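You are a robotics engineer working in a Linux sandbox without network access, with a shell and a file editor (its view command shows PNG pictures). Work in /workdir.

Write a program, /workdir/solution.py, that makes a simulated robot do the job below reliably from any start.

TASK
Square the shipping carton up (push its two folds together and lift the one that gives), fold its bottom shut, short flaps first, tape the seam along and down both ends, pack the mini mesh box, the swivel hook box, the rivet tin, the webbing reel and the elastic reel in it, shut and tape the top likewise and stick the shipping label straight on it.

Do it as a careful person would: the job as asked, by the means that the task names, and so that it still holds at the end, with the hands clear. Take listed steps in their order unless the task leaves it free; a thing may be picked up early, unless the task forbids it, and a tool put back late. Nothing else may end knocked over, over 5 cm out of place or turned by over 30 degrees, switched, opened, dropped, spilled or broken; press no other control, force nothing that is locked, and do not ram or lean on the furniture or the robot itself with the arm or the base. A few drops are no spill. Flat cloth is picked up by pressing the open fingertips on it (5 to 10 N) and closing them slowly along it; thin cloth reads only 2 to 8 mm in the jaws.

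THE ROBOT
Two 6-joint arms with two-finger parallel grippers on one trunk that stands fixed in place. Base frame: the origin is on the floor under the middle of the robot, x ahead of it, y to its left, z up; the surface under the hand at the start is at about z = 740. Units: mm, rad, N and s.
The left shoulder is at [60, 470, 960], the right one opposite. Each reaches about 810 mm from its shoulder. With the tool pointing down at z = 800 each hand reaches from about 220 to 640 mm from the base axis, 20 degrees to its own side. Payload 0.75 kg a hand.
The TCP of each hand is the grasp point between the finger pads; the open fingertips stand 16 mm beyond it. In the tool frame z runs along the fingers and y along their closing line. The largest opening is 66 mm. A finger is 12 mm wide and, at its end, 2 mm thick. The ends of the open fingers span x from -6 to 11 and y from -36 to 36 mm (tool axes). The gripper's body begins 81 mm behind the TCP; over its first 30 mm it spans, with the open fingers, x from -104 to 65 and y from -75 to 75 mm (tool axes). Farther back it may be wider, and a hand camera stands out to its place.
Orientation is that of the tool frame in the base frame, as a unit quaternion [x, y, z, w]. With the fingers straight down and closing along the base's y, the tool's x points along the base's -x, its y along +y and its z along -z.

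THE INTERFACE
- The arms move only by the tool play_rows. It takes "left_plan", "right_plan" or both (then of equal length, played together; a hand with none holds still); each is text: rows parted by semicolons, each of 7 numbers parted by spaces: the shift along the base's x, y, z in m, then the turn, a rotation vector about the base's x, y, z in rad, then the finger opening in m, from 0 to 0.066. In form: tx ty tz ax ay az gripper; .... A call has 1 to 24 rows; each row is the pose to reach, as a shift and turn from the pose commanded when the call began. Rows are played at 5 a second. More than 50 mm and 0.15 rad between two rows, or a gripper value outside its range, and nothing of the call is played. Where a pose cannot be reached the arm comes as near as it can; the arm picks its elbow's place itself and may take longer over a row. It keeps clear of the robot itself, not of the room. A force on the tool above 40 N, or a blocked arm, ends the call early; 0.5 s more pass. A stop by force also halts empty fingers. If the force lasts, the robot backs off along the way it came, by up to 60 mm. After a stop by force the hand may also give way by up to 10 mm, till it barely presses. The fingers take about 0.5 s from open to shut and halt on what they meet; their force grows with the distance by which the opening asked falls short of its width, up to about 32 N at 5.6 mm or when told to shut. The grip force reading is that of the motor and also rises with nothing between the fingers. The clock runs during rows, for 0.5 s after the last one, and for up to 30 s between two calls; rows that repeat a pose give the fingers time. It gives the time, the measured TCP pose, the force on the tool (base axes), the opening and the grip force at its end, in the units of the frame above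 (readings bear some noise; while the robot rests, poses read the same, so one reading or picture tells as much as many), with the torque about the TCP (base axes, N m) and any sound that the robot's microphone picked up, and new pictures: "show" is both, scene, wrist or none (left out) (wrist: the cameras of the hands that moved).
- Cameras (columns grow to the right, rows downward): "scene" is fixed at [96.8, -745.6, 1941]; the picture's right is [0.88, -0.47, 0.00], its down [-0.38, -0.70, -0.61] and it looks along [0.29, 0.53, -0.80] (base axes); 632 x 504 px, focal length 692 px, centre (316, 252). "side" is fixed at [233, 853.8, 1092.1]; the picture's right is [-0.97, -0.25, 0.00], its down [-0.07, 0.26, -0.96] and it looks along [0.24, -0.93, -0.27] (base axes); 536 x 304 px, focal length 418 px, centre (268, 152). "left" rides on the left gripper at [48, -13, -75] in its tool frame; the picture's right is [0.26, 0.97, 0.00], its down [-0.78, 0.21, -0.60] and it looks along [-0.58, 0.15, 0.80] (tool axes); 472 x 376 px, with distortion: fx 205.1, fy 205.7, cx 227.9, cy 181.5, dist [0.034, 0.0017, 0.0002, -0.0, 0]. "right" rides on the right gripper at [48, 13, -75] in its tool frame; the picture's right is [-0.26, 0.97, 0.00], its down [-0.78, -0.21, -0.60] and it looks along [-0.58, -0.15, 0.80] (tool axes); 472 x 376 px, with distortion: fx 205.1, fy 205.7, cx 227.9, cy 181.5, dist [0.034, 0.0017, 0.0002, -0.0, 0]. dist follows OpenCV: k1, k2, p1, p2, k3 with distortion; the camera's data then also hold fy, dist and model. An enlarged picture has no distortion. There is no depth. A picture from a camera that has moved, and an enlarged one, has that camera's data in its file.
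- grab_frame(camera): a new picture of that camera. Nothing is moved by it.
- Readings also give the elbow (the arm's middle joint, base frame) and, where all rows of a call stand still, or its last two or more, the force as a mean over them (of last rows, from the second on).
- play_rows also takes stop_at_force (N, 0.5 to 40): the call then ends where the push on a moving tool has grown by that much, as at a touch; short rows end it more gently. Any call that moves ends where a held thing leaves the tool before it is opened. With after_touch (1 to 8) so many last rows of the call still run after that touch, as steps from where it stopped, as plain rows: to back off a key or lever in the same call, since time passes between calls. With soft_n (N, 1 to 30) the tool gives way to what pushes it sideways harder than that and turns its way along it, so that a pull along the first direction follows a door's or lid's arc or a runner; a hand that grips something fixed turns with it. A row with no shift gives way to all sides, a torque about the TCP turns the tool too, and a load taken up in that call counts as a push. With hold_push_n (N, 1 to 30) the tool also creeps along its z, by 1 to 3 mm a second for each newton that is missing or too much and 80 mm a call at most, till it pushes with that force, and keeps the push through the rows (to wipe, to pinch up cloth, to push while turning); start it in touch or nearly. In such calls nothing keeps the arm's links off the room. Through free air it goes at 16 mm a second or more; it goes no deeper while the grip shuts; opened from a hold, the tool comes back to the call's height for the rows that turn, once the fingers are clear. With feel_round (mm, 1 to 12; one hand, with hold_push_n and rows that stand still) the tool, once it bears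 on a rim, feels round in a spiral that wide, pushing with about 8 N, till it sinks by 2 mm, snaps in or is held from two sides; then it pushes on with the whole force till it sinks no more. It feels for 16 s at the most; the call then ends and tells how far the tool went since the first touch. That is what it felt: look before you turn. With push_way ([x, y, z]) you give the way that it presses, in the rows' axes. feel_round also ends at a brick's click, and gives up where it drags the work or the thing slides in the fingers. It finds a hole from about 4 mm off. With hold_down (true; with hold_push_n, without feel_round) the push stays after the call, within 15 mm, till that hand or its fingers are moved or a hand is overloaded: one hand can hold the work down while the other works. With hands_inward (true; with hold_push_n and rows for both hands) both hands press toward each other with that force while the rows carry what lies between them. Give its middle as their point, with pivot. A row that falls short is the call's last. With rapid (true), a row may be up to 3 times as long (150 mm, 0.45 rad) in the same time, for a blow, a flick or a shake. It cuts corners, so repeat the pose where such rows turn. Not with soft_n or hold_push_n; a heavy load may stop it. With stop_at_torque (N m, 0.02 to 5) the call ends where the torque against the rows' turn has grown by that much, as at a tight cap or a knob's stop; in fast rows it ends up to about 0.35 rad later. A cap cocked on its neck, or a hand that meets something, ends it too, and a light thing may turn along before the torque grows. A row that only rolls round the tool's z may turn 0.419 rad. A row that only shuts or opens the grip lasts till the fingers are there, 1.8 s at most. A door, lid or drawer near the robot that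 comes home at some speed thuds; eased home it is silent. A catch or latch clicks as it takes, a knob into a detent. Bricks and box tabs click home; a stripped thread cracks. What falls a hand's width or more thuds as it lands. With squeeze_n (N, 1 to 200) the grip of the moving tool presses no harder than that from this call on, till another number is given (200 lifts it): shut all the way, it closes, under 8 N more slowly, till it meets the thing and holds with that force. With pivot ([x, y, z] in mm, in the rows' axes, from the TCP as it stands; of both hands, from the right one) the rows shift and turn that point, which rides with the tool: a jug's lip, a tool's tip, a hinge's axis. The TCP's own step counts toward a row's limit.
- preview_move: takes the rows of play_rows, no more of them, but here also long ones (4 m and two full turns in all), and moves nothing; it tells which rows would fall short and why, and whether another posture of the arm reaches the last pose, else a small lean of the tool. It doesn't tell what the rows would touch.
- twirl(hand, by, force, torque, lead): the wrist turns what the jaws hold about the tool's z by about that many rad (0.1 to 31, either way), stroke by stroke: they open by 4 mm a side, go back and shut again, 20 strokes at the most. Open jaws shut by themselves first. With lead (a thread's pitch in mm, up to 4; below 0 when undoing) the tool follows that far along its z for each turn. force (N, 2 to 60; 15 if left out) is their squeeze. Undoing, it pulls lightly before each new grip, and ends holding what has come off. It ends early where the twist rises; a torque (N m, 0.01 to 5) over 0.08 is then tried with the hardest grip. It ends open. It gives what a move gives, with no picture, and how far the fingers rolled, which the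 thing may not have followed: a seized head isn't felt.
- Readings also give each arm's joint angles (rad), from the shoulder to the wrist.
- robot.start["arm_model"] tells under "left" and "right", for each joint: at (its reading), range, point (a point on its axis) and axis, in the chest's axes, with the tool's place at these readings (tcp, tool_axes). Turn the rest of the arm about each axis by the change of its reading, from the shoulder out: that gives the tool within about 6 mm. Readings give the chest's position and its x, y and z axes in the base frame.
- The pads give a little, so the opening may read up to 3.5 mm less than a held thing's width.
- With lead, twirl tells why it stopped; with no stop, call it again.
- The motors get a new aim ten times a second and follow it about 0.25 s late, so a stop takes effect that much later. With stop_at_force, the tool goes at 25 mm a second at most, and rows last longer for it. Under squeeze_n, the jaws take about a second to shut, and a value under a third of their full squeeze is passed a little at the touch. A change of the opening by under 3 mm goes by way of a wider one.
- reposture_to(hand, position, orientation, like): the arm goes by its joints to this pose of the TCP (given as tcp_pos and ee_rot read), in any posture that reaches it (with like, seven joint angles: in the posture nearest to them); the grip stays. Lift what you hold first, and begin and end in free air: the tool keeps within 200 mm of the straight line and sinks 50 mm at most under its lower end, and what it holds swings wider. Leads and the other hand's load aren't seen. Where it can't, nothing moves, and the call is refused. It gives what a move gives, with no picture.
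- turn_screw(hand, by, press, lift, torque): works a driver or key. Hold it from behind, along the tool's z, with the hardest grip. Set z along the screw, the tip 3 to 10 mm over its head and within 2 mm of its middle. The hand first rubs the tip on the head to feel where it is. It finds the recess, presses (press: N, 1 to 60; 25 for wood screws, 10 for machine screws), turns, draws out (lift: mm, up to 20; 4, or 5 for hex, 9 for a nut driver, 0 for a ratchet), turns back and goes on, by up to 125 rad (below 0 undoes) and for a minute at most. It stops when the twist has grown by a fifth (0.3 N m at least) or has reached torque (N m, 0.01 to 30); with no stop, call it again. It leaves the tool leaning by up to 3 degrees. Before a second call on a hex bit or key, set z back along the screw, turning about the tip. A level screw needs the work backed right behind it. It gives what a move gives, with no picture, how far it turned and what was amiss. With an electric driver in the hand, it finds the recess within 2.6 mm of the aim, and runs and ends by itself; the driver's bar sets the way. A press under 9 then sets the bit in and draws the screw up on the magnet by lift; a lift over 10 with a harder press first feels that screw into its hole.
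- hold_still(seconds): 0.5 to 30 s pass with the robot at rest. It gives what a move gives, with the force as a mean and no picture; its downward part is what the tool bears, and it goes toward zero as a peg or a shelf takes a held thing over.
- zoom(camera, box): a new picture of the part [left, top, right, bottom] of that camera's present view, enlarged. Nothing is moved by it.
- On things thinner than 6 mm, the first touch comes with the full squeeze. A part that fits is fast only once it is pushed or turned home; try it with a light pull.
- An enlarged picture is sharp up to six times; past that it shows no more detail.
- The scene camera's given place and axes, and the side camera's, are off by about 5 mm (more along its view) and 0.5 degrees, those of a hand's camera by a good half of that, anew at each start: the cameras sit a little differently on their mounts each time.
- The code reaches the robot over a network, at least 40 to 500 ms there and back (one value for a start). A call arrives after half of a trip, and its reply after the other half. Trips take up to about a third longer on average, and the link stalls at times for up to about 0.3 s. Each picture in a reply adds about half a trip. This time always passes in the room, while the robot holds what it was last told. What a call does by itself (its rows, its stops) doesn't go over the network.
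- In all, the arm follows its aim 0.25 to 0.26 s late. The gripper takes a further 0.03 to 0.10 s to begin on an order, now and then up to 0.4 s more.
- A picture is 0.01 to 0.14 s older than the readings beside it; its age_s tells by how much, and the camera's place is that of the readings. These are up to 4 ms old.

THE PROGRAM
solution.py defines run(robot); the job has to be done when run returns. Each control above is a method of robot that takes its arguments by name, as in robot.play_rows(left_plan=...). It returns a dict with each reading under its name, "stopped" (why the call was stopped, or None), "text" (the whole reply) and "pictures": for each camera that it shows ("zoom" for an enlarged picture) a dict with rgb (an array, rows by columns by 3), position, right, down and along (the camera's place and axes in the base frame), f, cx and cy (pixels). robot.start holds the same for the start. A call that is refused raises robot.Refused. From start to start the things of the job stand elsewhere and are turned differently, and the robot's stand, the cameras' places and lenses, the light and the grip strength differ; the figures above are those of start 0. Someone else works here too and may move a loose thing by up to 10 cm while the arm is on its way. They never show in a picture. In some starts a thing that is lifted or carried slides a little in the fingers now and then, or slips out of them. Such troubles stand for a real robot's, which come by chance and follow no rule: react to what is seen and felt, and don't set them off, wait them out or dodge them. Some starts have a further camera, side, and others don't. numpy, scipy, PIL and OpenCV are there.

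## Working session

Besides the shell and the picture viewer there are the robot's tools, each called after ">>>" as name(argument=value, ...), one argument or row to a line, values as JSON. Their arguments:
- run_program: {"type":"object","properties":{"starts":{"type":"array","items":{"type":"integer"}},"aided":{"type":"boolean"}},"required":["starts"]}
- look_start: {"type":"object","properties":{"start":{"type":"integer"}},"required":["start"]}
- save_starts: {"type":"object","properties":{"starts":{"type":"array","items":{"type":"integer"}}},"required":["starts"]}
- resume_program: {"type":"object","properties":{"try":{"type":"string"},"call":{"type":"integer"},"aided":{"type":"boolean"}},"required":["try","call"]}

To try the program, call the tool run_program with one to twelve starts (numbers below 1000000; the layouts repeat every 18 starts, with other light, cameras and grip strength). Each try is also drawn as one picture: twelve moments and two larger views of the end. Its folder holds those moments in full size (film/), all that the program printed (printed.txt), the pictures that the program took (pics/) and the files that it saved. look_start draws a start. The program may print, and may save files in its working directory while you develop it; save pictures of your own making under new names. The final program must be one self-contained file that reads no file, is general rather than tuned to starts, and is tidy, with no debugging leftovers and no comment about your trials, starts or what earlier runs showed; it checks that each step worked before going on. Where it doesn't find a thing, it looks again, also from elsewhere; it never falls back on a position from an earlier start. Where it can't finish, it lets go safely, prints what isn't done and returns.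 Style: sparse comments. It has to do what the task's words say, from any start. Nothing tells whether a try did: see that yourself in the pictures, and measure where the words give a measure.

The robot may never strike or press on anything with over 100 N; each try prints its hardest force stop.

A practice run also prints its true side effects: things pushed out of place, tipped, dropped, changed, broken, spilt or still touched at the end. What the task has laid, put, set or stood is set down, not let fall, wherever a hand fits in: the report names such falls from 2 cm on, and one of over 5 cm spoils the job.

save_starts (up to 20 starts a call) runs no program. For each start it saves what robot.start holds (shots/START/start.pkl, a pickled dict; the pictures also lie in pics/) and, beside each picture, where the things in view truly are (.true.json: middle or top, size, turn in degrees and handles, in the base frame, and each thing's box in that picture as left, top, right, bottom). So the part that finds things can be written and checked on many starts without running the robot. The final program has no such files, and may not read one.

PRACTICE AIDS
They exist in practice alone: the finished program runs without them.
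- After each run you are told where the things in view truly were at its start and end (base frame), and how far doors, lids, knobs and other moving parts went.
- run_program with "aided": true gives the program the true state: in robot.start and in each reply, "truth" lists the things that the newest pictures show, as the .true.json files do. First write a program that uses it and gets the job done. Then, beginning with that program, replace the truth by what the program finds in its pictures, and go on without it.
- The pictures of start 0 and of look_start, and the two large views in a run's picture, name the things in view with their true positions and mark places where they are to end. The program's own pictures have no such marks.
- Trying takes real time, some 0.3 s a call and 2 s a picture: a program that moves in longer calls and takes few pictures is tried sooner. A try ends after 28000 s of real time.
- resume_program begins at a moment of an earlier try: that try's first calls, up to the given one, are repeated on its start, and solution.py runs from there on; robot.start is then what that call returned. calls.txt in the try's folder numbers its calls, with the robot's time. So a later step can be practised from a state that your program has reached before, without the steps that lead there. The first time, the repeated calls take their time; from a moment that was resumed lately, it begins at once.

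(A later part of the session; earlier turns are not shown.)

```bash
cd /workdir && cat src/e_find.py src/g_tape.py
```

```text
# ---------------------------------------------------------------- finding things

LOOSE = [30, 30, 0, 0, 0, 10]
LOOKS = [(0, 70, 400, 0), (-55, 55, 350, 30), (55, 55, 350, -30), (0, 50, 450, 0)]


class Finder(Eyes):
    """Chooses where to look from, and keeps the things found as obstacles."""

    def look(self, h, target, *how):
        T = self.viewpoint(h, target, *how)
        self.swing(h, T)
        self.go(h, T, 66, hold=1)
        return self.view(h)

    def park(self, h):
        self.swing(h, pose([350, 340 * SIDE[h], 1010], frame(-Z, Y)))

    def middle(self, name):
        return self.shape(name).edges.mean((0, 1))

    def mind(self, name):
        T = self.place(name)
        P = apply(inv(T), self.shape(name).edges.reshape(-1, 3))
        low, high = np.r_[P.min(0)[:2], TABLE - T[2, 3]], P.max(0)
        self.obstacles[name] = T @ pose((low + high) / 2), (high - low) / 2 + (23 if name == 'label' else 3)

    def find(self, name, views, span=130, turn=45, spread=LOOSE, least=.5, bias=lambda places: 0, sweeps=()):
        """Takes the thing's place anew from these views, within span (mm) and turn (degrees) of the last."""
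        T, extra = self.place(name), self.belief[name][6:]
        spread = [*spread, *[8] * len(extra)]
        self.expect(name, T, spread, extra)
        v = self.search(name, views, span, turn, bias) if span else self.belief[name]
        for index, values in SWEEPS.get(name, sweeps):
            v = self.scan(name, views, v, index, values)
        self.expect(name, self.place(name, v), spread, v[6:])
        if self.attempt([name], views, least):
            if span:
                self.mind(name)
            return True
        self.expect(name, T, spread, extra)
        return False

    def seek(self, name, h, looks=LOOKS, **options):
        """Finds the thing, looking from one place after another."""
        for how in looks:
            if self.find(name, [self.look(h, self.middle(name), *how)], **options):
                return
        raise Failed('the %s is not to be seen' % name)

    def discover(self, name, h, guess, span, turn, closeups):
        """Finds a thing for the first time, and trusts it once other views agree."""
        for how in [(-10 * SIDE[h], 70, 440, 0), *LOOKS[1:]]:
            self.expect(name, guess, LOOSE)
            if self.find(name, [self.look(h, guess[:3, 3], *how)], span, turn):
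                agreed = [self.locate(name, [self.look(hand, self.middle(name), *near)], 40, 8) for hand, near in closeups]
                if 2 * sum(map(bool, agreed)) >= len(agreed):
                    return self.mind(name)
        raise Failed('the %s is not to be seen' % name)

    def likeliest(self, names, views, p, span):
        """Which of these things fits best on the table within span of p, and how well; each is left where it fits best."""
        worth = {}
        for name in names:
            self.expect(name, flat(*p[:2], 0), LOOSE)
            self.expect(name, self.place(name, self.search(name, views, span, 180)), LOOSE)
            worth[name] = self.rate(name, views, self.belief[name], np.zeros((1, 3)), 4)[0] / len(views)
        return max(worth.items(), key=lambda item: item[1])

    def approach(self, name, paths, **options):
        """Brings the open hands to the first poses of paths(the thing's pose), and makes sure that it is still there."""
        narrow = {}
        for _ in range(4):
            before, ways = self.place(name), paths(self.place(name))
            for h, way in ways.items():
                self.swing(h, way[0], way[1:])
            self.move(**{h: way[0] for h, way in ways.items()}, **{'g' + h[0]: 66 for h in ways}, hold=1)
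            found = self.find(name, [self.view(h) for h in ways], **{**options, **narrow})
            if (found or narrow) and close(before, self.place(name), 15, .15):
                return paths(self.place(name))
            if not found or name not in KIT:
                self.seek(name, next(iter(ways)), **options)
            narrow = dict(span=12, turn=5) if close(before, self.place(name), 15, .15) else {}
        raise Failed('the %s does not stay in its place' % name)

    def feel(self, poses, depth=6):
        """Lowers the hands onto what lies at these poses; gives how much higher it is."""
        self.move(**{h: up(T, 12) for h, T in poses.items()}, step=15)
        self.settle(**{h: up(T, 12) for h, T in poses.items()})
        self.move(**{h: up(T, -depth) for h, T in poses.items()}, step=6, press=poses)
        return {h: (self.tcp(h) - T)[2, 3] for h, T in poses.items()}

    # ------------------------------------------------------------ taping

    def seal(self):
        for _ in range(4):
            K = self.shut_long()
            with contextlib.suppress(Slipped):
                self.fetch_gun(K)
                self.stroke()
            self.move(left=[up(self.tcp('left'), 20), shift(beside(K, 75), 70 * K[:3, 1])], fl=0)
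            try:
                self.return_gun(K)
            except Failed as trouble:
                print('Going on, though %s.' % trouble)
            near, top, far = self.see_tape()
            if min(near, far) == 1 and top > .9:
                return
        if min(near, top, far) < .3:
            raise Failed('the tape does not hold')
        print('The tape has gaps.')

    def tones(self, view, P):
        """The picture's brightness, red and yellow at these points of the carton's frame; NaN where they are hidden."""
        uv = view.project(self.eye(view), apply(self.place('carton'), P))
        return np.where(view.look_up(view.masked(1)[None], uv)[:, None], sample(view.tones, uv), np.nan)

    def contrast(self, view, P):
        """How much the seam's lane differs at these points from the card on both sides."""
        lane, *sides = (np.median([self.tones(view, P + v * Y) for v in across], axis=0)
                        for across in ((-13, -8, 8, 13), (-44, -39, -34), (34, 39, 44)))
        return np.nan_to_num(np.fmin(*(norm((lane - side) * [.2, 1, 1], axis=1) for side in sides)))

    def see_tape(self):
        """How much of the tape shows down the near end, along the top and down the far end."""
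        K, flaps = self.see_carton(near=90, far=90)
        if min(flaps['near'], flaps['far']) < 68:
            return 0, 0, 0
        views = [self.view(h) for h in SIDE]
        views += [self.look(h, apply(K, [u, 0, -15]), *how) for h, u, how in (('left', -122, (-40, 45, 250)), ('right', 122, (110, 25, 230)))]
        top = np.max([self.contrast(view, np.array([[u, 0, 6] for u in range(-110, 111, 20)])) for view in views], axis=0)
        near, far = (self.contrast(view, np.array([[u, 0, z] for z in (-10, -29, -48)])) for view, u in zip(views[2:], (-123, 123)))
        return np.mean(near > .1), np.mean(top > .08), np.mean(far > .1)

    def fetch_gun(self, K):
        """Brings the gun to the far end, seated in the hand so that the whole stroke is within reach."""
        for spare in (0, 0, 4, 8, 16, 30):
            seen = self.take_gun(K)
            if (seen or spare) and self.near_reach(48) < 592 + spare and grip_angle(self.gun) > 26 - spare:
                return
            self.return_gun(K)
        raise Failed('the tape gun does not sit in the hand')

    def return_gun(self, K):
        """Lays the gun at its home, and fetches it there if it has fallen."""
        with contextlib.suppress(Slipped):
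            if 'right' in self.holding:
                self.lay_gun(K)
        for _ in range(9):
            lie, sure = self.seek_gun()
            G, middle = self.place(lie) @ LIES[lie], pose([-140, 50, 0])
            if lie == 'hub up':
                self.expect('gun', G, LOOSE)
                if sure and close(G @ middle, self.home['gun'] @ middle, 35, .35):
                    return
            with contextlib.suppress(Failed):
                if not (sure and abs(G[2, 2]) > .5 and self.hang_gun(G)):
                    self.drag_gun(G)
        raise Failed('the tape gun is not back in its place')

    def seek_gun(self):
        """Finds the gun wherever it has come to lie; gives the way that it lies, and whether that fits well."""
        T = self.goal['right']
        self.move(right=up(T, np.clip(870 - T[2, 3], 0, 90)), gr=66, squeeze_n=200)
        p = np.array([T[0, 3] + 70, T[1, 3], 770])
        for target in [p, *sorted(lattice([380, -480, 770], [640, -20, 770], 200)[::2], key=lambda t: norm(t - p))]:
            with contextlib.suppress(Failed):
                views = [self.look('right', target, *LOOKS[0])]
                lie, worth = self.likeliest(LIES, views, target, 260)
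                if .25 < worth < .8:
                    views = [self.look('right', self.middle(lie), *how) for how in LOOKS[:3]]
                    lie, worth = self.likeliest(LIES, views, self.middle(lie), 80)
                if worth > .43:
                    sure = self.find(lie, views, 6, 3, least=.65)
                    self.mind(lie)
                    self.obstacles['gun'] = self.obstacles.pop(lie)
                    return lie, sure
        raise Failed('the tape gun is not to be seen')

    def hang_gun(self, G):
        """Lifts the gun by its handle's end till it hangs, and lays it at home hub up; False where that is out of reach."""
        yaw, hull = np.arctan2(-G[0, 1], G[1, 1]), np.vstack([PALM, *open_fingers(44)])
        others = [box for name, box in self.obstacles.items() if name not in ('gun', 'table')]

        def path(home, x, tilt, side, longer):
            def hand(M, yaw, tilt, z=None):
                p = apply(M, [x, 33.5, 0])
                return pose([*p[:2], z or p[2]], Rz(yaw) @ frame(lean(tilt, 0), side * Y))

            turn = wrap(heading(home) - yaw)
            turn -= longer * np.copysign(2 * np.pi, turn)
            laying = ((30, 60, 28, 30), (70, 55, -2, 33), (65, 40, -3, 25), (45, 20, -2, 12), (0, 0, 2, 0))
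            return ([back(hand(G, yaw, tilt), d) for d in (110, 45, 0)] + [drawn_in('right', hand(G, yaw, tilt, 1060), 545)]
                    + [hand(home @ pose(60 * X), yaw + t * turn, 0, 1030) for t in np.linspace(0, 1, 6)]
                    + [hand(tipped(home @ pose(-d * X), pitch, 0, z), heading(home), a) for d, pitch, z, a in laying])

        def fits(way):
            return (max(stretch('right', T) for T in way) < 580 and comfort('right', way) > .04
                    and all(clearance(apply(T, hull), box) > -4 for T in way[:4] for box in others))

        choices = itertools.product(slewed(self.home['gun'], (0, -15, 15)), (-245, -230), (0, 20, -20, 35, -35), (1, -1), (0, 1))
        way = next(filter(fits, itertools.starmap(path, choices)), None)
        if way is None:
            return False
        self.swing('right', way[0], way[1:], 44)
        for T in way[1:3]:
            self.move(right=T, step=15)
            self.settle(right=T)
        self.move(gr=0, hold=6, squeeze_n=8, press=SIDE)
        if 14 < self.width('right') < 36:
            self.watch('right', 'fallen gun')
            self.carry('right', 3.5, (0, 0, 10))
            self.move(right=way[3:10], step=14, turn=.07, hold=5)
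            self.move(gr=0, hold=4, squeeze_n=200)
            self.move(right=way[10], step=10, turn=.07)
            self.settle(right=way[10], tol=4)
            self.carry('right', 2.5, (0, 0, 10))
            self.move(right=way[11:], step=10, turn=.07, press=SIDE)
            self.carry('right')
        self.move(gr=50, hold=3, squeeze_n=200)
        return True

    def drag_gun(self, G):
        """Draws the gun by the top of its roll toward where its handle is free; a gun that stands on edge tips over."""
        def touching(p):
            azimuth = deg(np.arctan2(*(p - shoulder('right'))[1::-1]))
            return min((touch(p, Z, lean(tilt, azimuth), Rz(rad(azimuth)) @ Y) for tilt in range(10, 51, 2)),
                       key=lambda T: max(stretch('right', T), 560))

        def room(step):
            P = [roll + t * step for t in (.6, 1)]
            return min(55, *(clearance(P, self.obstacles[name]) for name in ('carton', 'label', 'platform')))

        roll, grip = apply(G, [[-107, 55, 0], [-245, 33, 0]])
        step = np.clip([430, -370, 0] + roll - grip, [320, -470, 0], [470, -290, 0]) - roll * [1, 1, 0]
        if abs(G[2, 2]) < .5:
            step = max((side * np.sign(step @ G[:3, 2]) * 75 * G[:3, 2] for side in (1, -1)), key=room)
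            top = roll + 57 * Z + step / 7
        else:
            step = max((Rz(rad(a)) @ unit(step) * np.clip(norm(step), 50, 150) for a in (0, -20, 20, -40, 40, -70, 70)), key=room)
            top = roll + 29 * Z
        way = [touching(top + d) for d in (90 * Z, 25 * Z, 5 * Z, step / 2, step)]
        down = dict(fr=-5 * Z, hold_push_n=5, push_way=[0, 0, -1])
        self.swing('right', way[0], way[1:], 0)
        self.move(right=way[1], step=15)
        self.settle(right=way[1], tol=4)
        self.move(right=way[2], step=8, press=SIDE)
        self.move(hold=8, **down)
        self.move(right=[up(T, (self.goal['right'] - way[2])[2, 3] + 5) for T in way[3:]], step=8, **down)
        self.move(right=up(self.tcp('right'), 50), fr=0)

    def take_gun(self, K):
        """Takes the lying gun by its handle, lets it swivel in a light grip, and stands it up on its roller.
        Gives whether its seat in the hand was seen."""
        def path(G, side):
            return ([shift(up(G @ handle(0), 120), 90 * G[:3, 0])] + [tipped(G, a, 0) @ handle(.9 * a) for a in range(0, 41, 10)]
                    + [T @ handle(36) for T in airway(G, K, side)])

        def worth(way):
            return min(comfort('right', way), .08) + .04 * (trace('right', self.q('right'), way)[1] > 0)

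        def paths(G):
            self.gun_way = max(itertools.product(slewed(G), (1, -1)), key=lambda way: worth(path(*way)))
            return dict(right=path(*self.gun_way))

        for _ in range(3):
            before = self.place('gun')
            way = self.approach('gun', paths)['right']
            if 'gun' not in self.home or not close(before, self.place('gun'), 25, .2):
                self.home['gun'] = self.place('gun')
            self.move(right=up(way[1], 45), gr=60)
            self.settle(right=up(way[1], 45))
            self.move(right=way[1], step=15)
            self.settle(right=way[1])
            self.move(gr=0, hold=6, squeeze_n=7, press=SIDE)
            if 14 < self.width('right') < 30:
                break
            self.move(gr=60, hold=3, squeeze_n=200)
            self.move(right=up(way[1], 100))
        else:
            raise Failed('the tape gun cannot be gripped')
        self.watch('right', 'tape gun')
        self.gun = handle(37, -203)
        self.carry('right', 2.5, (0, 0, 10))
        self.move(right=way[2:6], step=15, turn=.08)
        self.move(gr=0, hold=3, squeeze_n=200)
        self.move(right=way[6], step=15, turn=.08)
        self.move(right=way[7], step=15, turn=.08)
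        self.hold_gun(self.gun)
        self.move(right=way[8], step=20, turn=.1)
        self.move(right=way[9:], step=20, turn=.1)
        return any(self.roll(stop, step=20, hold=1) and self.see_gun() for stop in ((205, 28, 0), (185, 15, 0), (230, 20, 5)))

    def hold_gun(self, H):
        self.gun = H
        self.carry('right', 3.7, apply(inv(H), [-115, 48, 0]), inv(H)[:3, 3])

    def see_gun(self):
        """Takes the gun's seat in the hand anew, as the left camera shows it beside the seam."""
        view = self.view('left')
        self.expect('held gun', self.tcp('right') @ inv(self.gun) @ HANDLE, [0] * 6)
        if not self.find('held gun', [view], 0, spread=[8, 2, 4, 3, 5, 2], least=.6):
            return False
        self.attempt(['carton', 'held gun'], [view], .4)
        self.hold_gun(HANDLE @ inv(self.place('held gun')) @ self.tcp('right'))
        return True

    def roll(self, *stops, push=0, step=8, **options):
        """Takes the roller through these stops (along the seam, height, slant), bearing down with push (N)."""
        K = self.place('carton')
        return self.go('right', [gun_at(K, *stop) @ self.gun for stop in stops], force=-push * Z, step=step, turn=.06, **options)

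    def roller(self):
        return apply(inv(self.place('carton')) @ self.tcp('right'), inv(self.gun)[:3, 3])

    def near_reach(self, slant):
        return stretch('right', gun_at(self.place('carton'), -140, -8, slant) @ self.gun)

    def draw(self, u, slant):
        """Rolls on along the top, whose height tells where the roller is."""
        T = self.tcp('right')
        self.hold_gun(inv(up(T @ inv(self.gun), 15.5 - self.roller()[2])) @ T)
        self.roll((u, 15.5, slant), push=8, step=6)

    def rub(self, end, *stops):
        """Takes the roller along an end wall through these stops (height, slant, how far the hand turns on to press)."""
        K, grip = self.place('carton'), pose(self.gun[:3, 3])
        path = [gun_at(K, 136 * end, z, slant) @ grip @ pose(R=Rz(-end * rad(pry))) @ inv(grip) @ self.gun for z, slant, pry in stops]
        self.go('right', path, force=-5 * end * K[:3, 0], step=4, turn=.03, hold=2)

    def bear(self, end, z, slant):
        """Presses the roller on an end wall till the gun pries the jaws; gives the turn that it takes, or 0 if it slips over."""
        loose = self.width('right')
        for pry in range(4, 15, 2):
            self.rub(end, (z, slant, pry))
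            if self.width('right') > loose + 1.2:
                break
            if abs(self.roller()[0]) < 110:
                return 0
        return pry

    def tape_spans(self):
        """Whether tape stands between the far edge of the carton and the raised roller."""
        return np.mean(self.tones(self.view('left'), lattice([124, -10, 12], [125, 10, 20], 5))[:, 1] > .35) > .4

    def stroke(self):
        """Rolls the tape up the far end, along the seam and down the near end, and cuts it there."""
        for _ in range(4):
            self.roll((170, -40, -8), step=20)
            self.roll((150, -52, -8), (143, -52, -8))
            self.rub(1, (-4, -8, self.bear(1, -52, -8) + 2))
            self.roll((141, 25, -8))
            self.roll((139, 46, -8), hold=1)
            if self.tape_spans():
                break
            self.roll((175, 35, -8), step=20)
        else:
            raise Failed('the tape does not take on the end wall')
        self.roll((106, 34, 0), (106, 24, 0), hold=1)
        self.see_gun()
        self.roll((106, 24, 0))
        self.roll((106, 16, 0), push=8, hold=1)
        self.draw(80, 0)
        self.draw(50, 0)
        self.see_gun()
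        K = self.place('carton')
        self.move(left=up(self.tcp('left'), 25), fl=0, step=15)
        self.move(left=[shift(up(self.tcp('left'), 10), 55 * K[:3, 1]), beside(K, 35)])
        self.move(left=beside(K, 8), step=10)
        self.move(fl=-10 * Z, hold=6, hold_push_n=8, push_way=[0, 0, -1], hold_down=True)
        for stop in ((0, 5), (-55, 15), (-90, 25), (-120, 35)):
            self.draw(*stop)
        slant = 51 if self.near_reach(51) < 580 else 48
        for z in (-10, -18):
            self.roll((-147, 12, 42))
            self.roll((-144, z, slant))
            pry = self.bear(-1, z, slant)
            if pry:
                break
        self.rub(-1, (-50, slant, pry + 2))
        self.rub(-1, (-50, 38, 3), (-46, 26, 3), (-36, 26, 3))
        self.roll((-160, -36, 26), (-175, -10, 18), (-165, 45, 8), step=15)

    def lay_gun(self, K):
        (taken, side), H, u = self.gun_way, self.gun, self.roller()[0]
        angle = grip_angle(H)

        def path(G):
            way = [gun_at(K, *stop, 8) for stop in ((max(u, -140), 55), (max(u, 60), 55), (230, 40))]
            return way + [up(T, 15) for T in airway(G, K, side)[-2::-1]] + [tipped(G, angle, 0, 12)]

        G = max(slewed(self.home['gun']) + [taken],
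                key=lambda G: min(trace('right', self.q('right'), [drawn_in('right', T @ H) for T in path(G)])[1], .06))
        way = path(G)
        self.move(right=[T @ H for T in way], step=30)
        self.settle(right=way[-1] @ H)
        self.carry('right', 2.5, (0, 0, 10))
        self.move(right=tipped(G, angle, 0, -2) @ H, step=6, press=SIDE)
        self.move(gr=0, hold=3, squeeze_n=7, press=SIDE)
        self.move(right=[tipped(G, a, 0) @ pose(H[:3, 3], handle(a)[:3, :3]) for a in np.linspace(angle, 0, 5)], step=12, turn=.08,
                  press=SIDE)
        self.carry('right')
        self.move(gr=60, hold=3, squeeze_n=200)
        self.move(right=up(self.goal['right'], 90))
```

```bash
cd /workdir && sed -n 1,290p src/f_carton.py
```

```text
# ---------------------------------------------------------------- the job

BOTTOM_UP, UPRIGHT = flat(362, -20, rad(-30), 924), flat(362, 0, rad(-33), 841)
# width, height, depth of the grip, tilt of the hand, and the place in the carton: along, across, floor
PACKING = {'swivel hook box': (48, 26, 18, 8, -26, -10, 748), 'rivet tin': (52, 24, 17, 8, 26, -10, 748),
           'mini mesh box': (52, 36, 22, 4, 0, 0, 744), 'webbing reel': (56, 30, 20, 8, 0, -31, 780),
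           'elastic reel': (52, 42, 20, 0, 0, 31, 780)}
FLAPS = ('left', 'near', 'right', 'far')


def together(rows):
    """Turns a list of moves into one move along all of them."""
    return {key: [row[key] for row in rows] for key in rows[0]}


def corner(h, tilt, u, z):
    """The hand leaning outward, with the inner corner of its fingertips at u, z."""
    R = frame(lean(tilt, 90 - 90 * SIDE[h]), SIDE[h] * Y)
    return tips([u, 0, z] + 5 * R[:, 0], R)


def poke(K, h, x, z, y):
    """The shut hand at its short flap, x inward of the crease, leaning clear of the long flaps."""
    return K @ tips([-SIDE[h] * (122 - x), y, z], Rx(rad(20)) @ frame(lean(8, 90 - 90 * SIDE[h]), -X))


def on_wall(h, M, gap, shear, tilt, azimuth, turn):
    """The hand on its long wall at M; the left one turns the carton about the right one's fingertips."""
    closing = np.cross(Y, lean(48, azimuth)) if h == 'left' else Rz(rad(azimuth)) @ Y
    R = Ry(-rad(turn) * (h == 'left')) @ frame(lean(tilt, azimuth), closing)
    return M @ touch(SIDE[h] * (Rz(-shear) @ Y * 87 + (2 + gap) * Y), SIDE[h] * Y, R[:, 2], R[:, 1])


def on_flap(K, h, angle, r, u, opening=0):
    """The hand outside its long flap, r from the crease; open fingers straddle the flap."""
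    normal = Rx(SIDE[h] * rad(angle)) @ Y * SIDE[h]
    p = [u, SIDE[h] * (87 - r * np.sin(rad(angle))) - opening / 2, 4 + r * np.cos(rad(angle))] + 2 * normal
    return K @ (touch(p, normal, lean(33, 0), Y) if h == 'left' else touch(p, normal, lean(42, 127), X))


def beside(K, z):
    """The left hand on the far flap, out of the tape gun's lane."""
    return K @ touch([10, 58, z], Z, lean(38, -80), Rz(rad(-80)) @ Y)


def handle(angle, x=-194):
    """The hand on the gun's handle, leaning toward the roller."""
    return pose([x, 33.5, 2], frame(lean(angle, 0), -Y))


def grip_angle(H):
    return deg(np.arctan2(H[0, 2], -H[2, 2]))


def slewed(G, angles=(0, -4, 4, -8, 8, -12, 12, -15, 15)):
    """The gun's pose, and the same turned a little about its handle."""
    return [G @ HANDLE @ pose(R=Rz(rad(a))) @ inv(HANDLE) for a in angles]


def tipped(G, pitch, roll, lift=0):
    """The gun that lay at G, tipped up over the end of its roller."""
    R = G[:3, :3] @ Ry(rad(pitch)) @ Rx(rad(roll))
    return pose(apply(G, -29 * Z) + Z * (12 * norm(R[:2, 2]) + lift) + 29 * R[:, 2], R)


def gun_at(K, u, z, slant):
    """The gun on the seam's lane with its roller at u, z."""
    return K @ pose([u, 0, z], Ry(np.pi / 2 - rad(slant)) @ Rx(np.pi / 2))


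def airway(G, K, side):
    """The gun's way from its roller's end to the far end of the carton, turning one way round or the other."""
    end = gun_at(K, 230, BOTTOM_UP[2, 3] - K[2, 3], 10)
    way = [tipped(G, 52, 10 * side), tipped(G, 62, 30 * side, 5), shift(tipped(G, 68, 60 * side, 70), -50 * X)]
    if side < 0:
        way += [pose(blend(shift(way[2], [-40, 0, 40]), end, t)[:3, 3], Rz(turn) @ end[:3, :3]) for t, turn in ((.3, -1.8), (.7, -.9))]
    return way + [end]


def within_reach(p, azimuth, tilt):
    """The left hand over p, tilted toward its camera's azimuth, and rolled as far as the arm's reach needs."""
    R = Rz(azimuth) @ frame(lean(tilt, 180), -Y)
    way = np.sign((shoulder('left') - p) @ R[:, 1])
    options = [tips(p, R @ Rx(way * rad(roll))) for roll in range(0, 40, 2)]
    return min(options, key=lambda T: max(stretch('left', T), 560))


def loose_item(name):
    return [30, 30, 1.5, 0, 0, 10 * ('box' in name)]


def pinch(skew):
    """The hand on the label, from the point that it pinches."""
    return tips([0, 0, 0], frame(lean(50, 0), -lean(140, 0)) @ Ry(rad(skew)))


class Job(Finder):
    def steps(self):
        return [('finding the things', self.survey), ('making room', self.make_room), ('squaring the carton', self.square),
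                ('standing it on end', self.stand), ('folding the short bottom flaps', self.fold_short),
                ('folding the long bottom flaps', self.crack_long), ('taping the bottom', self.seal),
                ('turning the carton over', self.turn_over), ('spreading the long top flaps', self.spread_long),
                ('packing', self.pack), ('folding the short top flaps', self.fold_short),
                ('folding the long top flaps', self.gather_long), ('taping the top', self.seal),
                ('labelling', self.label), ('putting the tray back', self.return_tray)]

    def survey(self):
        for h in SIDE:
            self.sight_fingers(h, self.robot.start['pictures'][h])
        self.obstacles['unseen'] = pose([500, 0, 0]), [400, 900, 835]
        self.swing('right', self.viewpoint('right', np.array([480, -350, 770]), 10, 70, 440))
        self.discover('kit', 'left', flat(530, 350, 0), 230, 180,
                      [('left', how) for how in ((-75, 50, 300, 40), (60, 50, 300, 0), (-10, 80, 280, -60))])
        self.discover('gun', 'right', flat(550, -420, 0, 769), 200, 60,
                      [('right', how) for how in ((75, 55, 300, -40), (-55, 55, 300, 0), (10, 85, 280, 60))])
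        self.discover('label', 'right', flat(660, -370, 0, 815), 160, 60, [('right', (10, 50, 260, 0))])
        self.discover('flat carton', 'left', flat(410, 40, rad(-95)), 170, 40,
                      [('left', (-80, 55, 380, 0)), ('right', (80, 55, 380, 0)), ('right', (50, 65, 400, -50))])
        for camera in self.fixed:
            self.locate('flat carton', [self.view(camera)], 20, 3)
        del self.obstacles['unseen']
        self.home = dict(tray=self.place('kit'))

    def make_room(self):
        """Draws the tray within reach and out of the way, and the flat carton between the hands."""
        fold = max(apply(self.place('gun'), [-107, 58, 0])[1] + 122, -215)
        corners, items = lattice([-110, -135, 0], [110, 135, 0], 300), np.array([[*p, 0] for p in KIT.values()])

        def fits(T, spare):
            return (apply(T, corners)[:, 1].min() > fold + 440 + spare
                    and norm((apply(T, items) - shoulder('left'))[:, :2], axis=1).max() < 570 - 2 * spare)

        for _ in range(4):
            if fits(self.place('kit'), 0):
                break
            goals = [shift(self.place('kit'), d) for d in sorted(lattice([-300, 0, 0], [0, 250, 0], 10), key=norm)]
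            self.slide('kit', next(T for T in goals if fits(T, 20)))
        self.drag_carton(flat(385, fold + 290, -np.pi / 2))

    def rim_grip(self, T, goal):
        """The grip on the tray's rim from which it follows best."""
        way = unit(goal[:3, 3] - T[:3, 3]) @ T[:3, :3]
        grips = [(normal * reach + np.cross(Z, normal) * t, normal) for axis, reach, half in ((X, 108, 105), (Y, 133, 80))
                 for normal in (axis, -axis) for t in np.linspace(-half, half, 9)]
        others = [box for name, box in self.obstacles.items() if 'carton' in name]
        for p, normal in sorted(grips, key=lambda g: abs(np.cross(g[0], way)[2]) + 70 * (g[0] @ way < 0)):
            if any(clearance(apply(M, [p + Z * 3]), box) < 18 for M in (T, goal) for box in others):
                continue
            options = [tips(p + Z * 3, frame(-Z - .36 * normal, s * normal)) for s in (1, -1)]
            G = max(options, key=lambda G: comfort('left', [up(T @ G, 70), T @ G, goal @ G]))
            path = [up(T @ G, 70), T @ G, goal @ G]
            if comfort('left', path) > .12 and max(stretch('left', M) for M in path) < 570 and all(
                    clearance(apply(M, PALM), box) > 10 for M in path for name, box in self.obstacles.items()):
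                return G
        raise Failed('the tray cannot be gripped')

    def slide(self, name, goal):
        def paths(T):
            G = self.rim_grip(T, goal)
            return dict(left=[up(T @ G, 70), T @ G, goal @ G])

        above, start, end = self.approach(name, paths)['left']
        self.go('left', above, 18)
        z = self.feel(dict(left=start))['left'] + 2
        self.go('left', up(start, z), step=6, press=SIDE)
        self.go('left', grip=0, hold=5, squeeze_n=14, press=SIDE)
        self.go('left', up(end, z), step=10, turn=.03, press=SIDE)
        self.go('left', self.tcp('left'), press=SIDE)
        self.go('left', grip=16, hold=2, squeeze_n=200, press=SIDE)
        self.go('left', back(self.tcp('left'), 70))
        self.expect(name, goal, LOOSE)
        self.seek(name, 'left', span=200, turn=45)

    def drag_carton(self, goal):
        def paths(C):
            stops = [up(C, 110)] + [blend(C, goal, t) for t in (0, .33, .67, 1)] + [up(goal, 110)]
            return {h: easiest(h, [[M @ touch([u, 0, 12], Z, lean(tilt, 90 - 60 * SIDE[h]), SIDE[h] * Y) for M in stops]
                                   for tilt in (10, 20, 0, 30)]) for h, u in (('left', -60), ('right', 230))}

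        for _ in range(3):
            if close(self.place('flat carton'), goal, 12, .06):
                return
            ways, down = self.approach('flat carton', paths), dict(fl=-4 * Z, fr=-4 * Z, hold_push_n=4, push_way=[0, 0, -1])
            self.move(**{h: up(way[1], 5) for h, way in ways.items()}, gl=0, gr=0, step=25)
            self.move(hold=6, **down)
            self.move(**{h: [up(T, (self.tcp(h) - way[1])[2, 3]) for T in way[2:5]] for h, way in ways.items()}, step=10, **down)
            self.move(**{h: up(self.tcp(h), 110) for h in SIDE}, fl=0, fr=0)
            self.move(gl=66, gr=66, hold=1)
            self.expect('flat carton', goal, LOOSE)
            if not self.find('flat carton', [self.view(h) for h in SIDE]):
                self.seek('flat carton', 'right')

    def square(self):
        for height in (6.3, 4.5, 8, 6.3, 3, 9.5):
            if self.open_up(height):
                with contextlib.suppress(Failed):
                    return self.seek('tube', 'right', [(20, 40, 400, 0), *LOOKS[:2]], span=50, turn=15, least=.65)
                self.expect('flat carton', self.place('tube'), LOOSE + [8], [rad(12)])
                self.seek('flat carton', 'right', span=200, turn=25, sweeps=[(6, rad(np.arange(0, 46, 2)))])
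                del self.obstacles['tube']
        raise Failed('the carton does not open')

    def open_up(self, height):
        """Pushes the folds together, the right fingertips this far off the table, and lifts the right fold over the left."""
        def resting(h, tilt, u, z=0):
            return corner(h, tilt, u, 10 * np.sin(rad(tilt)) + z)

        ways = self.approach('flat carton', lambda C: {h: [up(C @ resting(h, tilt, u), 90), C @ resting(h, tilt, u)]
                                                       for h, tilt, u in (('left', 20, -130), ('right', 18, 300))})
        C, sprung = self.place('flat carton'), self.belief['flat carton'][6:].sum()
        end, u = flat(380, -55, -np.pi / 2), C[:3, 0]
        self.move(**{h: up(way[1], 50) for h, way in ways.items()}, gl=0, gr=0)
        table = self.feel({h: way[1] for h, way in ways.items()})

        def stop(C, tilt, z=0):
            return up(C @ resting('left', tilt, -130, z), table['left'])

        def pusher(u, z=0):
            u, z = u - 170 * (1 - np.cos(sprung)), z + max(168 * np.sin(sprung) - 10, 0)
            return up(C @ resting('right', 18, u, height + z), table['right'])

        def ridge(C, angle, tilt):
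            return up(C @ corner('right', tilt, 110 + 170 * np.cos(rad(angle)), 4 + 168 * np.sin(rad(angle))), table['right'])

        def pinched(C, angle, tilt, z=0):
            across = C[:3, :3] @ unit([240 + 170 * np.cos(rad(angle)), 0, 168 * np.sin(rad(angle))])
            return dict(left=stop(C, tilt, z), right=ridge(C, angle, 18 + .2 * angle),
                        fl=8.5 * across if z else 8.5 * C[:3, 0] - 4 * Z, fr=-8.5 * across)

        self.move(left=stop(C, 20), right=pusher(300), fl=-4 * Z, step=6)
        self.settle(right=pusher(300), tol=.8)
        self.move(right=pusher(274), step=6, press=SIDE)
        self.move(right=pusher(280), fl=16 * u - 6 * Z, fr=-16 * u)
        self.move(right=pusher(276, 35), fl=11 * u - 6 * Z, fr=-11 * u, step=6)
        self.move(**together([pinched(C, 30, 24), pinched(C, 45, 28)]), step=12)
        span = apply(self.tcp('right'), TIP) - apply(self.tcp('left'), TIP)
        if not 345 < norm(span) < 403:
            self.move(right=[pusher(285, 40), pusher(290)], fl=4 * u - 4 * Z, fr=-4 * u, step=12)
            self.move(left=stop(C, 20, 3), right=pusher(305), fl=0, fr=0, step=10, press=SIDE)
            self.move(**{h: way[0] for h, way in ways.items()})
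            return False
        self.move(**together([pinched(blend(C, end, t), 45, 28, 3) for t in (0, .33, .67, 1)] + [pinched(end, 45, 30)]), step=15)
        self.move(**together([pinched(end, 60, 38), pinched(end, 75, 45), pinched(end, 88, 48)]), step=12)

        def bearing(slant, force):
            return end[:3, :3] @ lean(slant, 180) * force

        self.move(left=stop(end, 48, 3), right=ridge(end, 92, 30), fl=0, fr=bearing(25, 13), press=SIDE)
        self.move(left=[shift(stop(end, 48, 20), 40 * Y), shift(stop(end, 20, 150), 170 * Y)])
        self.move(right=[ridge(end, angle, 20) for angle in (105, 125, 146)], fr=[bearing(20, 10), bearing(10, 7), bearing(0, 6)],
                  step=12)
        self.wait(10)
        self.move(right=[ridge(end, angle, 20) for angle in (130, 115, 100)] + [end @ corner('right', 20, 130, 210)],
                  fr=[bearing(10, 4), bearing(15, 3), bearing(15, 1), 0 * Z], step=15)
        self.move(right=end @ corner('right', 20, 190, 250))
        del self.obstacles['flat carton']
        self.expect('tube', shift(end, 10 * Y), LOOSE + [8], [np.pi / 2])
        self.mind('tube')
        return True

    def wait(self, seconds):
        self.last = self.robot.hold_still(seconds=seconds)

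    def stand(self):
        """Takes the carton by its end walls, turns its bottom up and sets it on the bench."""
        C, angle = self.place('tube'), self.belief['tube'][6]
        first = C @ pose([104 / np.tan(angle), 0, 108])
        upright, last = C @ pose([0, 21, 150]), BOTTOM_UP @ pose([0, 21, -46])

        def holding(M, turn, gap=0):
            out = (122 + min(gap, 16)) * X
            poses = dict(left=M @ pose(R=Rx(rad(90 - turn))) @ touch(-out, -X, lean(75 - turn / 6, 0), Y),
                         right=M @ touch(out, X, lean(60, 180 - 35 * (heading(M) - heading(C))), Y))
            return {h: back(T, max(gap - 16, 0)) for h, T in poses.items()}

        path = []
        for turn in range(0, 91, 15):
            M = blend(first, upright, turn / 90)
            M[2, 3] = TABLE + 136 * np.sin(rad(turn)) + 108 * np.cos(rad(turn)) + 15
            path.append(holding(M, turn))
        path += [holding(blend(up(upright, 10), up(last, 22), t), 90) for t in (.25, .5, .75, 1)] + [holding(up(last, 13), 90)]
        for h in SIDE:
            self.swing(h, holding(up(first, 90), 0, 45)[h], [holding(first, 0, 22)[h]] + [row[h] for row in path])
        self.move(**holding(first, 0, 22), gl=66, gr=0)
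        self.settle(**holding(first, 0, 22))
        self.move(**holding(first, 0, 4), step=10)
        self.clasp([holding(first, 0)], hold=6)
        self.clasp(path, step=20, piece=5)
```

```bash
cd /workdir && sed -n 291,560p src/f_carton.py
```

```text
        self.move(**holding(up(last, 2), 90, 16), fl=0, fr=0, step=5)
        self.move(**holding(up(last, 50), 90, 70))
        del self.obstacles['tube']
        self.bench = BOTTOM_UP
        self.expect('carton', self.bench, LOOSE + [8] * 6, np.zeros(6))
        self.mind('carton')
        self.see_carton()

    def clasp(self, rows, force=5, **options):
        """Moves both hands while they press toward each other."""
        inward = [force * unit(apply(row['right'], TIP) - apply(row['left'], TIP)) for row in rows]
        self.move(**together(rows), fl=inward, fr=[-f for f in inward], hold_push_n=force, hands_inward=True, **options)

    def see_carton(self, hands=SIDE, **flaps):
        """Finds the carton's pose and gives it with the flaps' angles (degrees); flaps: those that moved, and whereto."""
        sweeps = [(6, rad(np.arange(-30, 31, 2)))]
        for flap, angle in flaps.items():
            self.belief.x[self.belief.at['carton'][7 + FLAPS.index(flap)]] = rad(angle)
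            sweeps.append((7 + FLAPS.index(flap), rad(np.arange(-60, 98, 3))))
        self.mind('carton')
        views = [self.look(h, self.place('carton')[:3, 3], -60 * SIDE[h], 55, 340, 0) for h in hands]
        least = .5 if min(self.belief['carton'][[8, 10]]) > 1.2 else .72
        if not self.find('carton', views, 40, 12, least=least, sweeps=sweeps):
            self.seek_carton(views, least, sweeps)
        return self.place('carton'), dict(zip(FLAPS, deg(self.belief['carton'][7:])))

    def seek_carton(self, views, least, sweeps):
        """Searches more widely, also for a carton that has gone askew, and looks from further places."""
        index, middle = self.belief.at['carton'][6], self.place('carton')[:3, 3]
        for lenience, how in zip((1, .95, .87, .8), LOOKS):
            for shear in (0, 25, -25, 12, -12):
                self.belief.x[index] = rad(shear)
                if self.find('carton', views, 110, 45, least=least * lenience, sweeps=sweeps):
                    return
            views = [self.look('right', middle, *how)]
        raise Failed('the carton is not to be seen')

    def fold_short(self):
        """Bends both short flaps far in, so that they stay level when let go."""
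        flaps = self.centre_carton()[1]
        for seconds, least in ((10, 81.5), (30, 81.5), (30, 80), (30, 78)):
            for h in ('right', 'left'):
                if flaps[h] < 15:
                    self.crack_short(self.place('carton'), h)
            K = self.place('carton')
            ways = {h: [poke(K, h, *p) for p in ((-20, 70, 8), (25, 62, 10), (46, 30, 22), (42, 0, 32), (31, -49, 32))] for h in SIDE}
            for h, way in ways.items():
                self.swing(h, way[0], way[1:], 0)
            self.settle(**{h: way[0] for h, way in ways.items()})
            self.move(**ways, step=10, press=SIDE)
            self.wait(seconds)
            self.move(**{h: [poke(K, h, 42, z, 32) for z in (0, 30)] for h in SIDE}, step=6)
            self.move(**{h: [poke(K, h, 30, 55, 24), poke(K, h, -35, 65, 8)] for h in SIDE}, step=30)
            self.see_carton(left=84, right=84)
            flaps = self.centre_carton()[1]
            if min(flaps['left'], flaps['right']) > least:
                return
        raise Failed('the short flaps do not stay down')

    def crack_short(self, K, h):
        """Breaks a short flap's crease while the other hand backs the opposite wall."""
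        other, u = OTHER[h], SIDE[h] * K[:3, 0]

        def backing(gap, z=-16):
            return poke(K, other, -10 - gap, z, 10) if h == 'left' else K @ touch([-124 - gap, 0, z], -X, lean(33, 0), Y)

        fold = [poke(K, h, x, z, 8) for x, z in ((-40, 65), (-25, 60), (-6, 60), (20, 55), (44, 42), (56, 16))]
        self.swing(other, backing(30, 50), [backing(0)], 60 * (h == 'right'))
        self.swing(h, fold[0], fold[1:], 0)
        self.move(**{h: fold[1], other: backing(20)})
        self.settle(**{h: fold[1], other: backing(20)})
        self.move(**{h: fold[2], other: backing(0)}, step=10, press=SIDE)
        self.move(**{h: fold[3:5], 'f' + h[0]: [5 * u, 6 * u], 'f' + other[0]: -4 * u}, step=8, press=SIDE)
        self.move(**{h: fold[5]}, fl=0, fr=0, step=10, press=SIDE)
        self.move(**{h: fold[4::-2], other: [backing(20), backing(30, 50)]}, step=20)

    def crack_long(self):
        """Breaks the creases of the long flaps in turn, each against the other hand."""
        K = self.place('carton')
        v = K[:3, 1]

        def near(*angles, r=70):
            return [on_flap(K, 'right', angle, r, -20) for angle in angles]

        def far(*angles, r=64):
            return [on_flap(K, 'left', angle, r, -20, 54) for angle in angles]

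        def off(poses, gap):
            return shift(poses[0], gap * v)

        self.swing('right', off(near(0, r=110), -18), near(0, 55), 0)
        self.swing('left', off(far(0, r=126), 14), far(0, r=36) + far(50), 54)
        self.move(left=off(far(0, r=36), 14), right=off(near(0), -18))
        self.settle(left=off(far(0, r=36), 14), right=off(near(0), -18))
        self.move(left=far(0, r=36), right=near(0), step=8, press=SIDE)
        self.move(right=near(20), fl=-8 * v, step=8, press=SIDE)
        self.move(right=near(40, 55), fl=-3 * v, step=8, press=SIDE)
        self.move(right=near(40, 15) + [off(near(0, r=60), -15), off(near(0, r=-12), -15)] + near(0, r=-12), fl=0, step=15,
                  press=SIDE)
        self.move(left=[off(far(0, r=36), 8), off(far(0), 8)] + far(0), step=12, press=SIDE)
        self.move(left=far(20), fl=-7 * v, step=8, press=SIDE)
        self.move(left=far(40, 50), fl=-4 * v, step=8, press=SIDE)
        self.move(left=far(40, 10), fl=0, step=15, press=SIDE)
        self.move(left=far(10, r=125), right=[off(near(0, r=-12), -15), off(near(0, r=70), -30)])
        self.check_long(20)

    def gather_long(self):
        """Pushes both spread flaps in at once, so that the carton stays in its place."""
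        K, flaps = self.place('carton'), deg(self.belief['carton'][[8, 10]])
        arcs = {h: [on_flap(K, h, a, 64, 30) for a in np.linspace(angle, 65, 6)] for h, angle in zip(('right', 'left'), flaps)}
        aside = {h: shift(arc[0], 28 * SIDE[h] * K[:3, 1]) for h, arc in arcs.items()}
        for h in SIDE:
            self.swing(h, up(aside[h], 90), [aside[h]] + arcs[h], 0)
        self.move(**aside)
        self.settle(**aside)
        self.move(**arcs, step=10, press=SIDE)
        self.wait(3)
        self.move(**{h: arc[4:1:-1] + [up(arc[2], 60)] for h, arc in arcs.items()}, step=15)
        self.check_long(15)

    def check_long(self, expected):
        if min(self.see_carton(near=expected, far=expected)[1][flap] for flap in ('near', 'far')) < 3:
            raise Failed('a long flap has not folded')

    def shut_long(self):
        """Folds the long flaps down and leaves the left hand on both."""
        K, flaps = self.centre_carton()
        near, far = min(flaps['near'], 70), min(flaps['far'], 70)
        right = [on_flap(K, 'right', a, 62, 30) for a in np.linspace(near - 15, 90, 6)]
        left = [on_flap(K, 'left', a, 63, -20, 54) for a in np.linspace(far - 12, 90, 6)]
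        backing = [on_flap(K, 'left', 0, r, -20, 66) for r in (115, 14)] if far < 40 else [up(left[0], 60)] * 2
        ready = dict(left=shift(backing[1], 7 * K[:3, 1]), right=right[0])
        self.swing('left', backing[0], backing + left + [beside(K, 35), beside(K, 5)], 66)
        self.swing('right', back(right[0], 60), right, 0)
        self.move(left=shift(backing[0], 7 * K[:3, 1]))
        self.move(**ready, step=25)
        self.settle(**ready)
        self.move(left=backing[1], press=SIDE)
        self.move(right=right[1:], step=10, press=SIDE)
        self.move(fr=-5 * Z)
        self.move(left=[ready['left'], shift(left[0], 5 * K[:3, 1])], gl=54, step=15)
        self.move(left=left[1:], step=10, press=SIDE)
        self.move(fl=-7 * Z)
        self.move(right=back(right[-1], 100), fr=0)
        K, flaps = self.see_carton(['right'], near=90, far=90)
        if min(flaps['near'], flaps['far']) < 68:
            raise Failed('the long flaps do not shut')
        return K

    def carry_carton(self, stops, attitudes):
        """Pinches the long walls and takes the carton to the bench through these stops (turn, height)."""
        K, shear, last = self.place('carton'), self.belief['carton'][6], len(stops) - 1
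        plan = [(0, 50, 40), (0, 0, 20), (0, 0, 3), *((i, 0, 0) for i in range(last + 1)), (last, 0, 25), (last, 100, 45)]

        def holding(h, azimuth, tilts, i, z, gap):
            (turn, height), t = stops[i], np.clip((i - 1) / (last - 2), 0, 1)
            M = blend(K, self.bench, t)
            tilt = np.interp(turn, np.linspace(0, 180, len(tilts)), tilts)
            return on_wall(h, up(M, height + z - M[2, 3]), gap, shear * (1 - t), tilt, azimuth, turn)

        ways = {h: easiest(h, [[holding(h, a, tilts, *p) for p in plan] for a, *tilts in attitudes[h]]) for h in SIDE}
        rows = [dict(zip(ways, poses)) for poses in zip(*ways.values())]
        for h, way in ways.items():
            self.swing(h, way[0], way[1:], 66 * (h == 'left'))
        self.move(**rows[1])
        self.settle(**rows[1])
        self.move(**rows[2], step=10)
        self.clasp(rows[3:4], hold=6)
        self.clasp(rows[4:-3], step=25, turn=.14)
        self.clasp(rows[-3:-2], step=5)
        self.move(**rows[-2], fl=0, fr=0, step=8)
        self.move(**rows[-1])

    def true_up(self):
        """Pinches both long flaps, draws the open carton to the bench and bends it square."""
        K, (shear, _, near, _, far, _) = self.place('carton'), self.belief['carton'][6:]
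        over = -rad(42) if shear > .24 else -.4 * shear
        plan = [(K, shear, 0, 65), (K, shear, 0), *((blend(K, self.bench, t), shear * (1 - t), 5) for t in (0, .5, 1)),
                *((self.bench, over * t, 5) for t in (.35, .7, 1, .7, .35, 0)), (self.bench, 0, 0), (self.bench, 0, 0, 65)]

        def pinching(h, tilt, M, shear, z, gap=0):
            crease = pose(SIDE[h] * (Rz(-shear) @ Y * 87 - 60 * X) + 4 * Z, Rx(far if h == 'left' else -near))
            return up(M @ crease @ tips((62 + gap) * Z, frame(lean(tilt, 90 - 90 * SIDE[h]), SIDE[h] * Y)), z)

        ways = {h: easiest(h, [[pinching(h, tilt, *p) for p in plan] for tilt in (20, 10, 30, 0)]) for h in SIDE}
        rows = [dict(zip(ways, poses)) for poses in zip(*ways.values())]
        for h, way in ways.items():
            self.swing(h, way[0], way[1:], 50)
        self.settle(**rows[0])
        self.move(**rows[1], step=15)
        self.settle(**rows[1])
        self.move(gl=0, gr=0, hold=4, press=SIDE)
        self.move(**together(rows[2:8]), step=10, turn=.06, press=SIDE)
        self.wait(9 if shear > .24 else 1)
        self.move(**together(rows[8:-1]), step=10, hold=3, press=SIDE)
        self.move(gl=40, gr=40, hold=3)
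        self.move(**rows[-1], step=20)

    def centre_carton(self):
        """Puts the carton back on the bench where it has strayed; gives what see_carton gives."""
        for slack in (1, 1.2, 1.3):
            K, (shear, *flaps) = self.place('carton'), self.belief['carton'][6:]
            if max(np.divide([*apart(K, self.bench), abs(shear)], [24, .13, .13])) < slack:
                break
            if max(flaps[1], flaps[3]) < .15:
                self.true_up()
            elif abs(shear) < .14:
                self.carry_carton([(0, K[2, 3] - 55 + lift) for lift in (0, 10, 10, 10, 10, 7)],
                                  dict(left=[(-60, 48), (-90, 48), (-115, 48)], right=[(112, 38), (125, 55), (100, 45), (110, 60)]))
            else:
                break
            self.expect('carton', self.bench, LOOSE + [8] * 6, [0, *flaps])
            self.see_carton()
        return self.place('carton'), dict(zip(FLAPS, deg(self.belief['carton'][7:])))

    def turn_over(self):
        self.centre_carton()
        self.bench = UPRIGHT
        self.carry_carton([(0, 854), (0, 875), (15, 890), *((turn, 925) for turn in range(30, 151, 15)), (165, 875), (180, 850),
                           (180, 822), (180, 813)], dict(left=[(-90, 60, 70, 125)], right=[(125, 55), (110, 60), (112, 38)]))
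        self.expect('carton', self.bench, LOOSE + [8] * 6, [0, 0, 0, 0, 0, np.pi / 2])
        self.see_carton()

    def spread_long(self):
        """Bends the long flaps outward to let the hand in."""
        K = self.centre_carton()[0]
        v = K[:3, 1]

        def inside(h, angle, r=70, gap=0):
            normal = Rx(-SIDE[h] * rad(angle)) @ Y * -SIDE[h]
            p = [0, SIDE[h] * (87 + r * np.sin(rad(angle))), 4 + r * np.cos(rad(angle))] + (2 + gap) * normal
            return K @ touch(p, normal, lean(20 * (h == 'left'), 0), SIDE[h] * Y)

        def bend(h):
            out, own, other = SIDE[h] * v, 'f' + h[0], 'f' + OTHER[h][0]
            self.go(h, inside(h, 0, 70, 14), step=15)
            self.move(**{h: inside(h, 0), other: -3 * Z}, step=6, press=SIDE)
            self.move(**{h: [inside(h, 10), inside(h, 20)], own: 6 * out, other: -5 * out - 4 * Z}, step=6, press=SIDE)
            self.move(**{h: [inside(h, a) for a in (40, 60, 80)], own: [f * out - 2 * Z for f in (2, 1, 0)],
                         other: -2 * out - 4 * Z}, step=8, press=SIDE)
            self.wait(5)
            self.move(**{h: [inside(h, 60), inside(h, 45)]}, fl=0, fr=0, step=10, press=SIDE)

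        self.swing('right', inside('right', 0, 120, -4), [inside('right', 0), inside('right', 80)])
        self.move(right=inside('right', 0, 100, -4), gr=60)
        self.settle(right=inside('right', 0, 100, -4))
        self.move(right=inside('right', 0, 15, -4), step=15)
        self.move(gr=0, hold=4, press=SIDE)
        self.swing('left', inside('left', 0, 110), [inside('left', 0), inside('left', 80)])
        self.move(left=inside('left', 0, 100, 14), gl=0)
        self.settle(left=inside('left', 0, 100, 14))
        bend('left')
        self.move(gr=60, hold=3)
        self.move(right=inside('right', 0, 105, -4))
        self.move(left=[inside('left', *p) for p in ((45, 70, 12), (0, 10, 12), (0, -12, 12), (0, -12, 2))], step=12, press=SIDE)
        self.move(right=inside('right', 0, 105, 14), gr=0, hold=2)
        bend('right')
        self.move(left=[inside('left', 0, 0, 8), inside('left', 0, 120, -20)], right=up(self.goal['right'], 70))
        flaps = self.see_carton(near=-40, far=-40)[1]
        if max(flaps['near'], flaps['far']) > -25:
            raise Failed('a long flap stays in the way')
```

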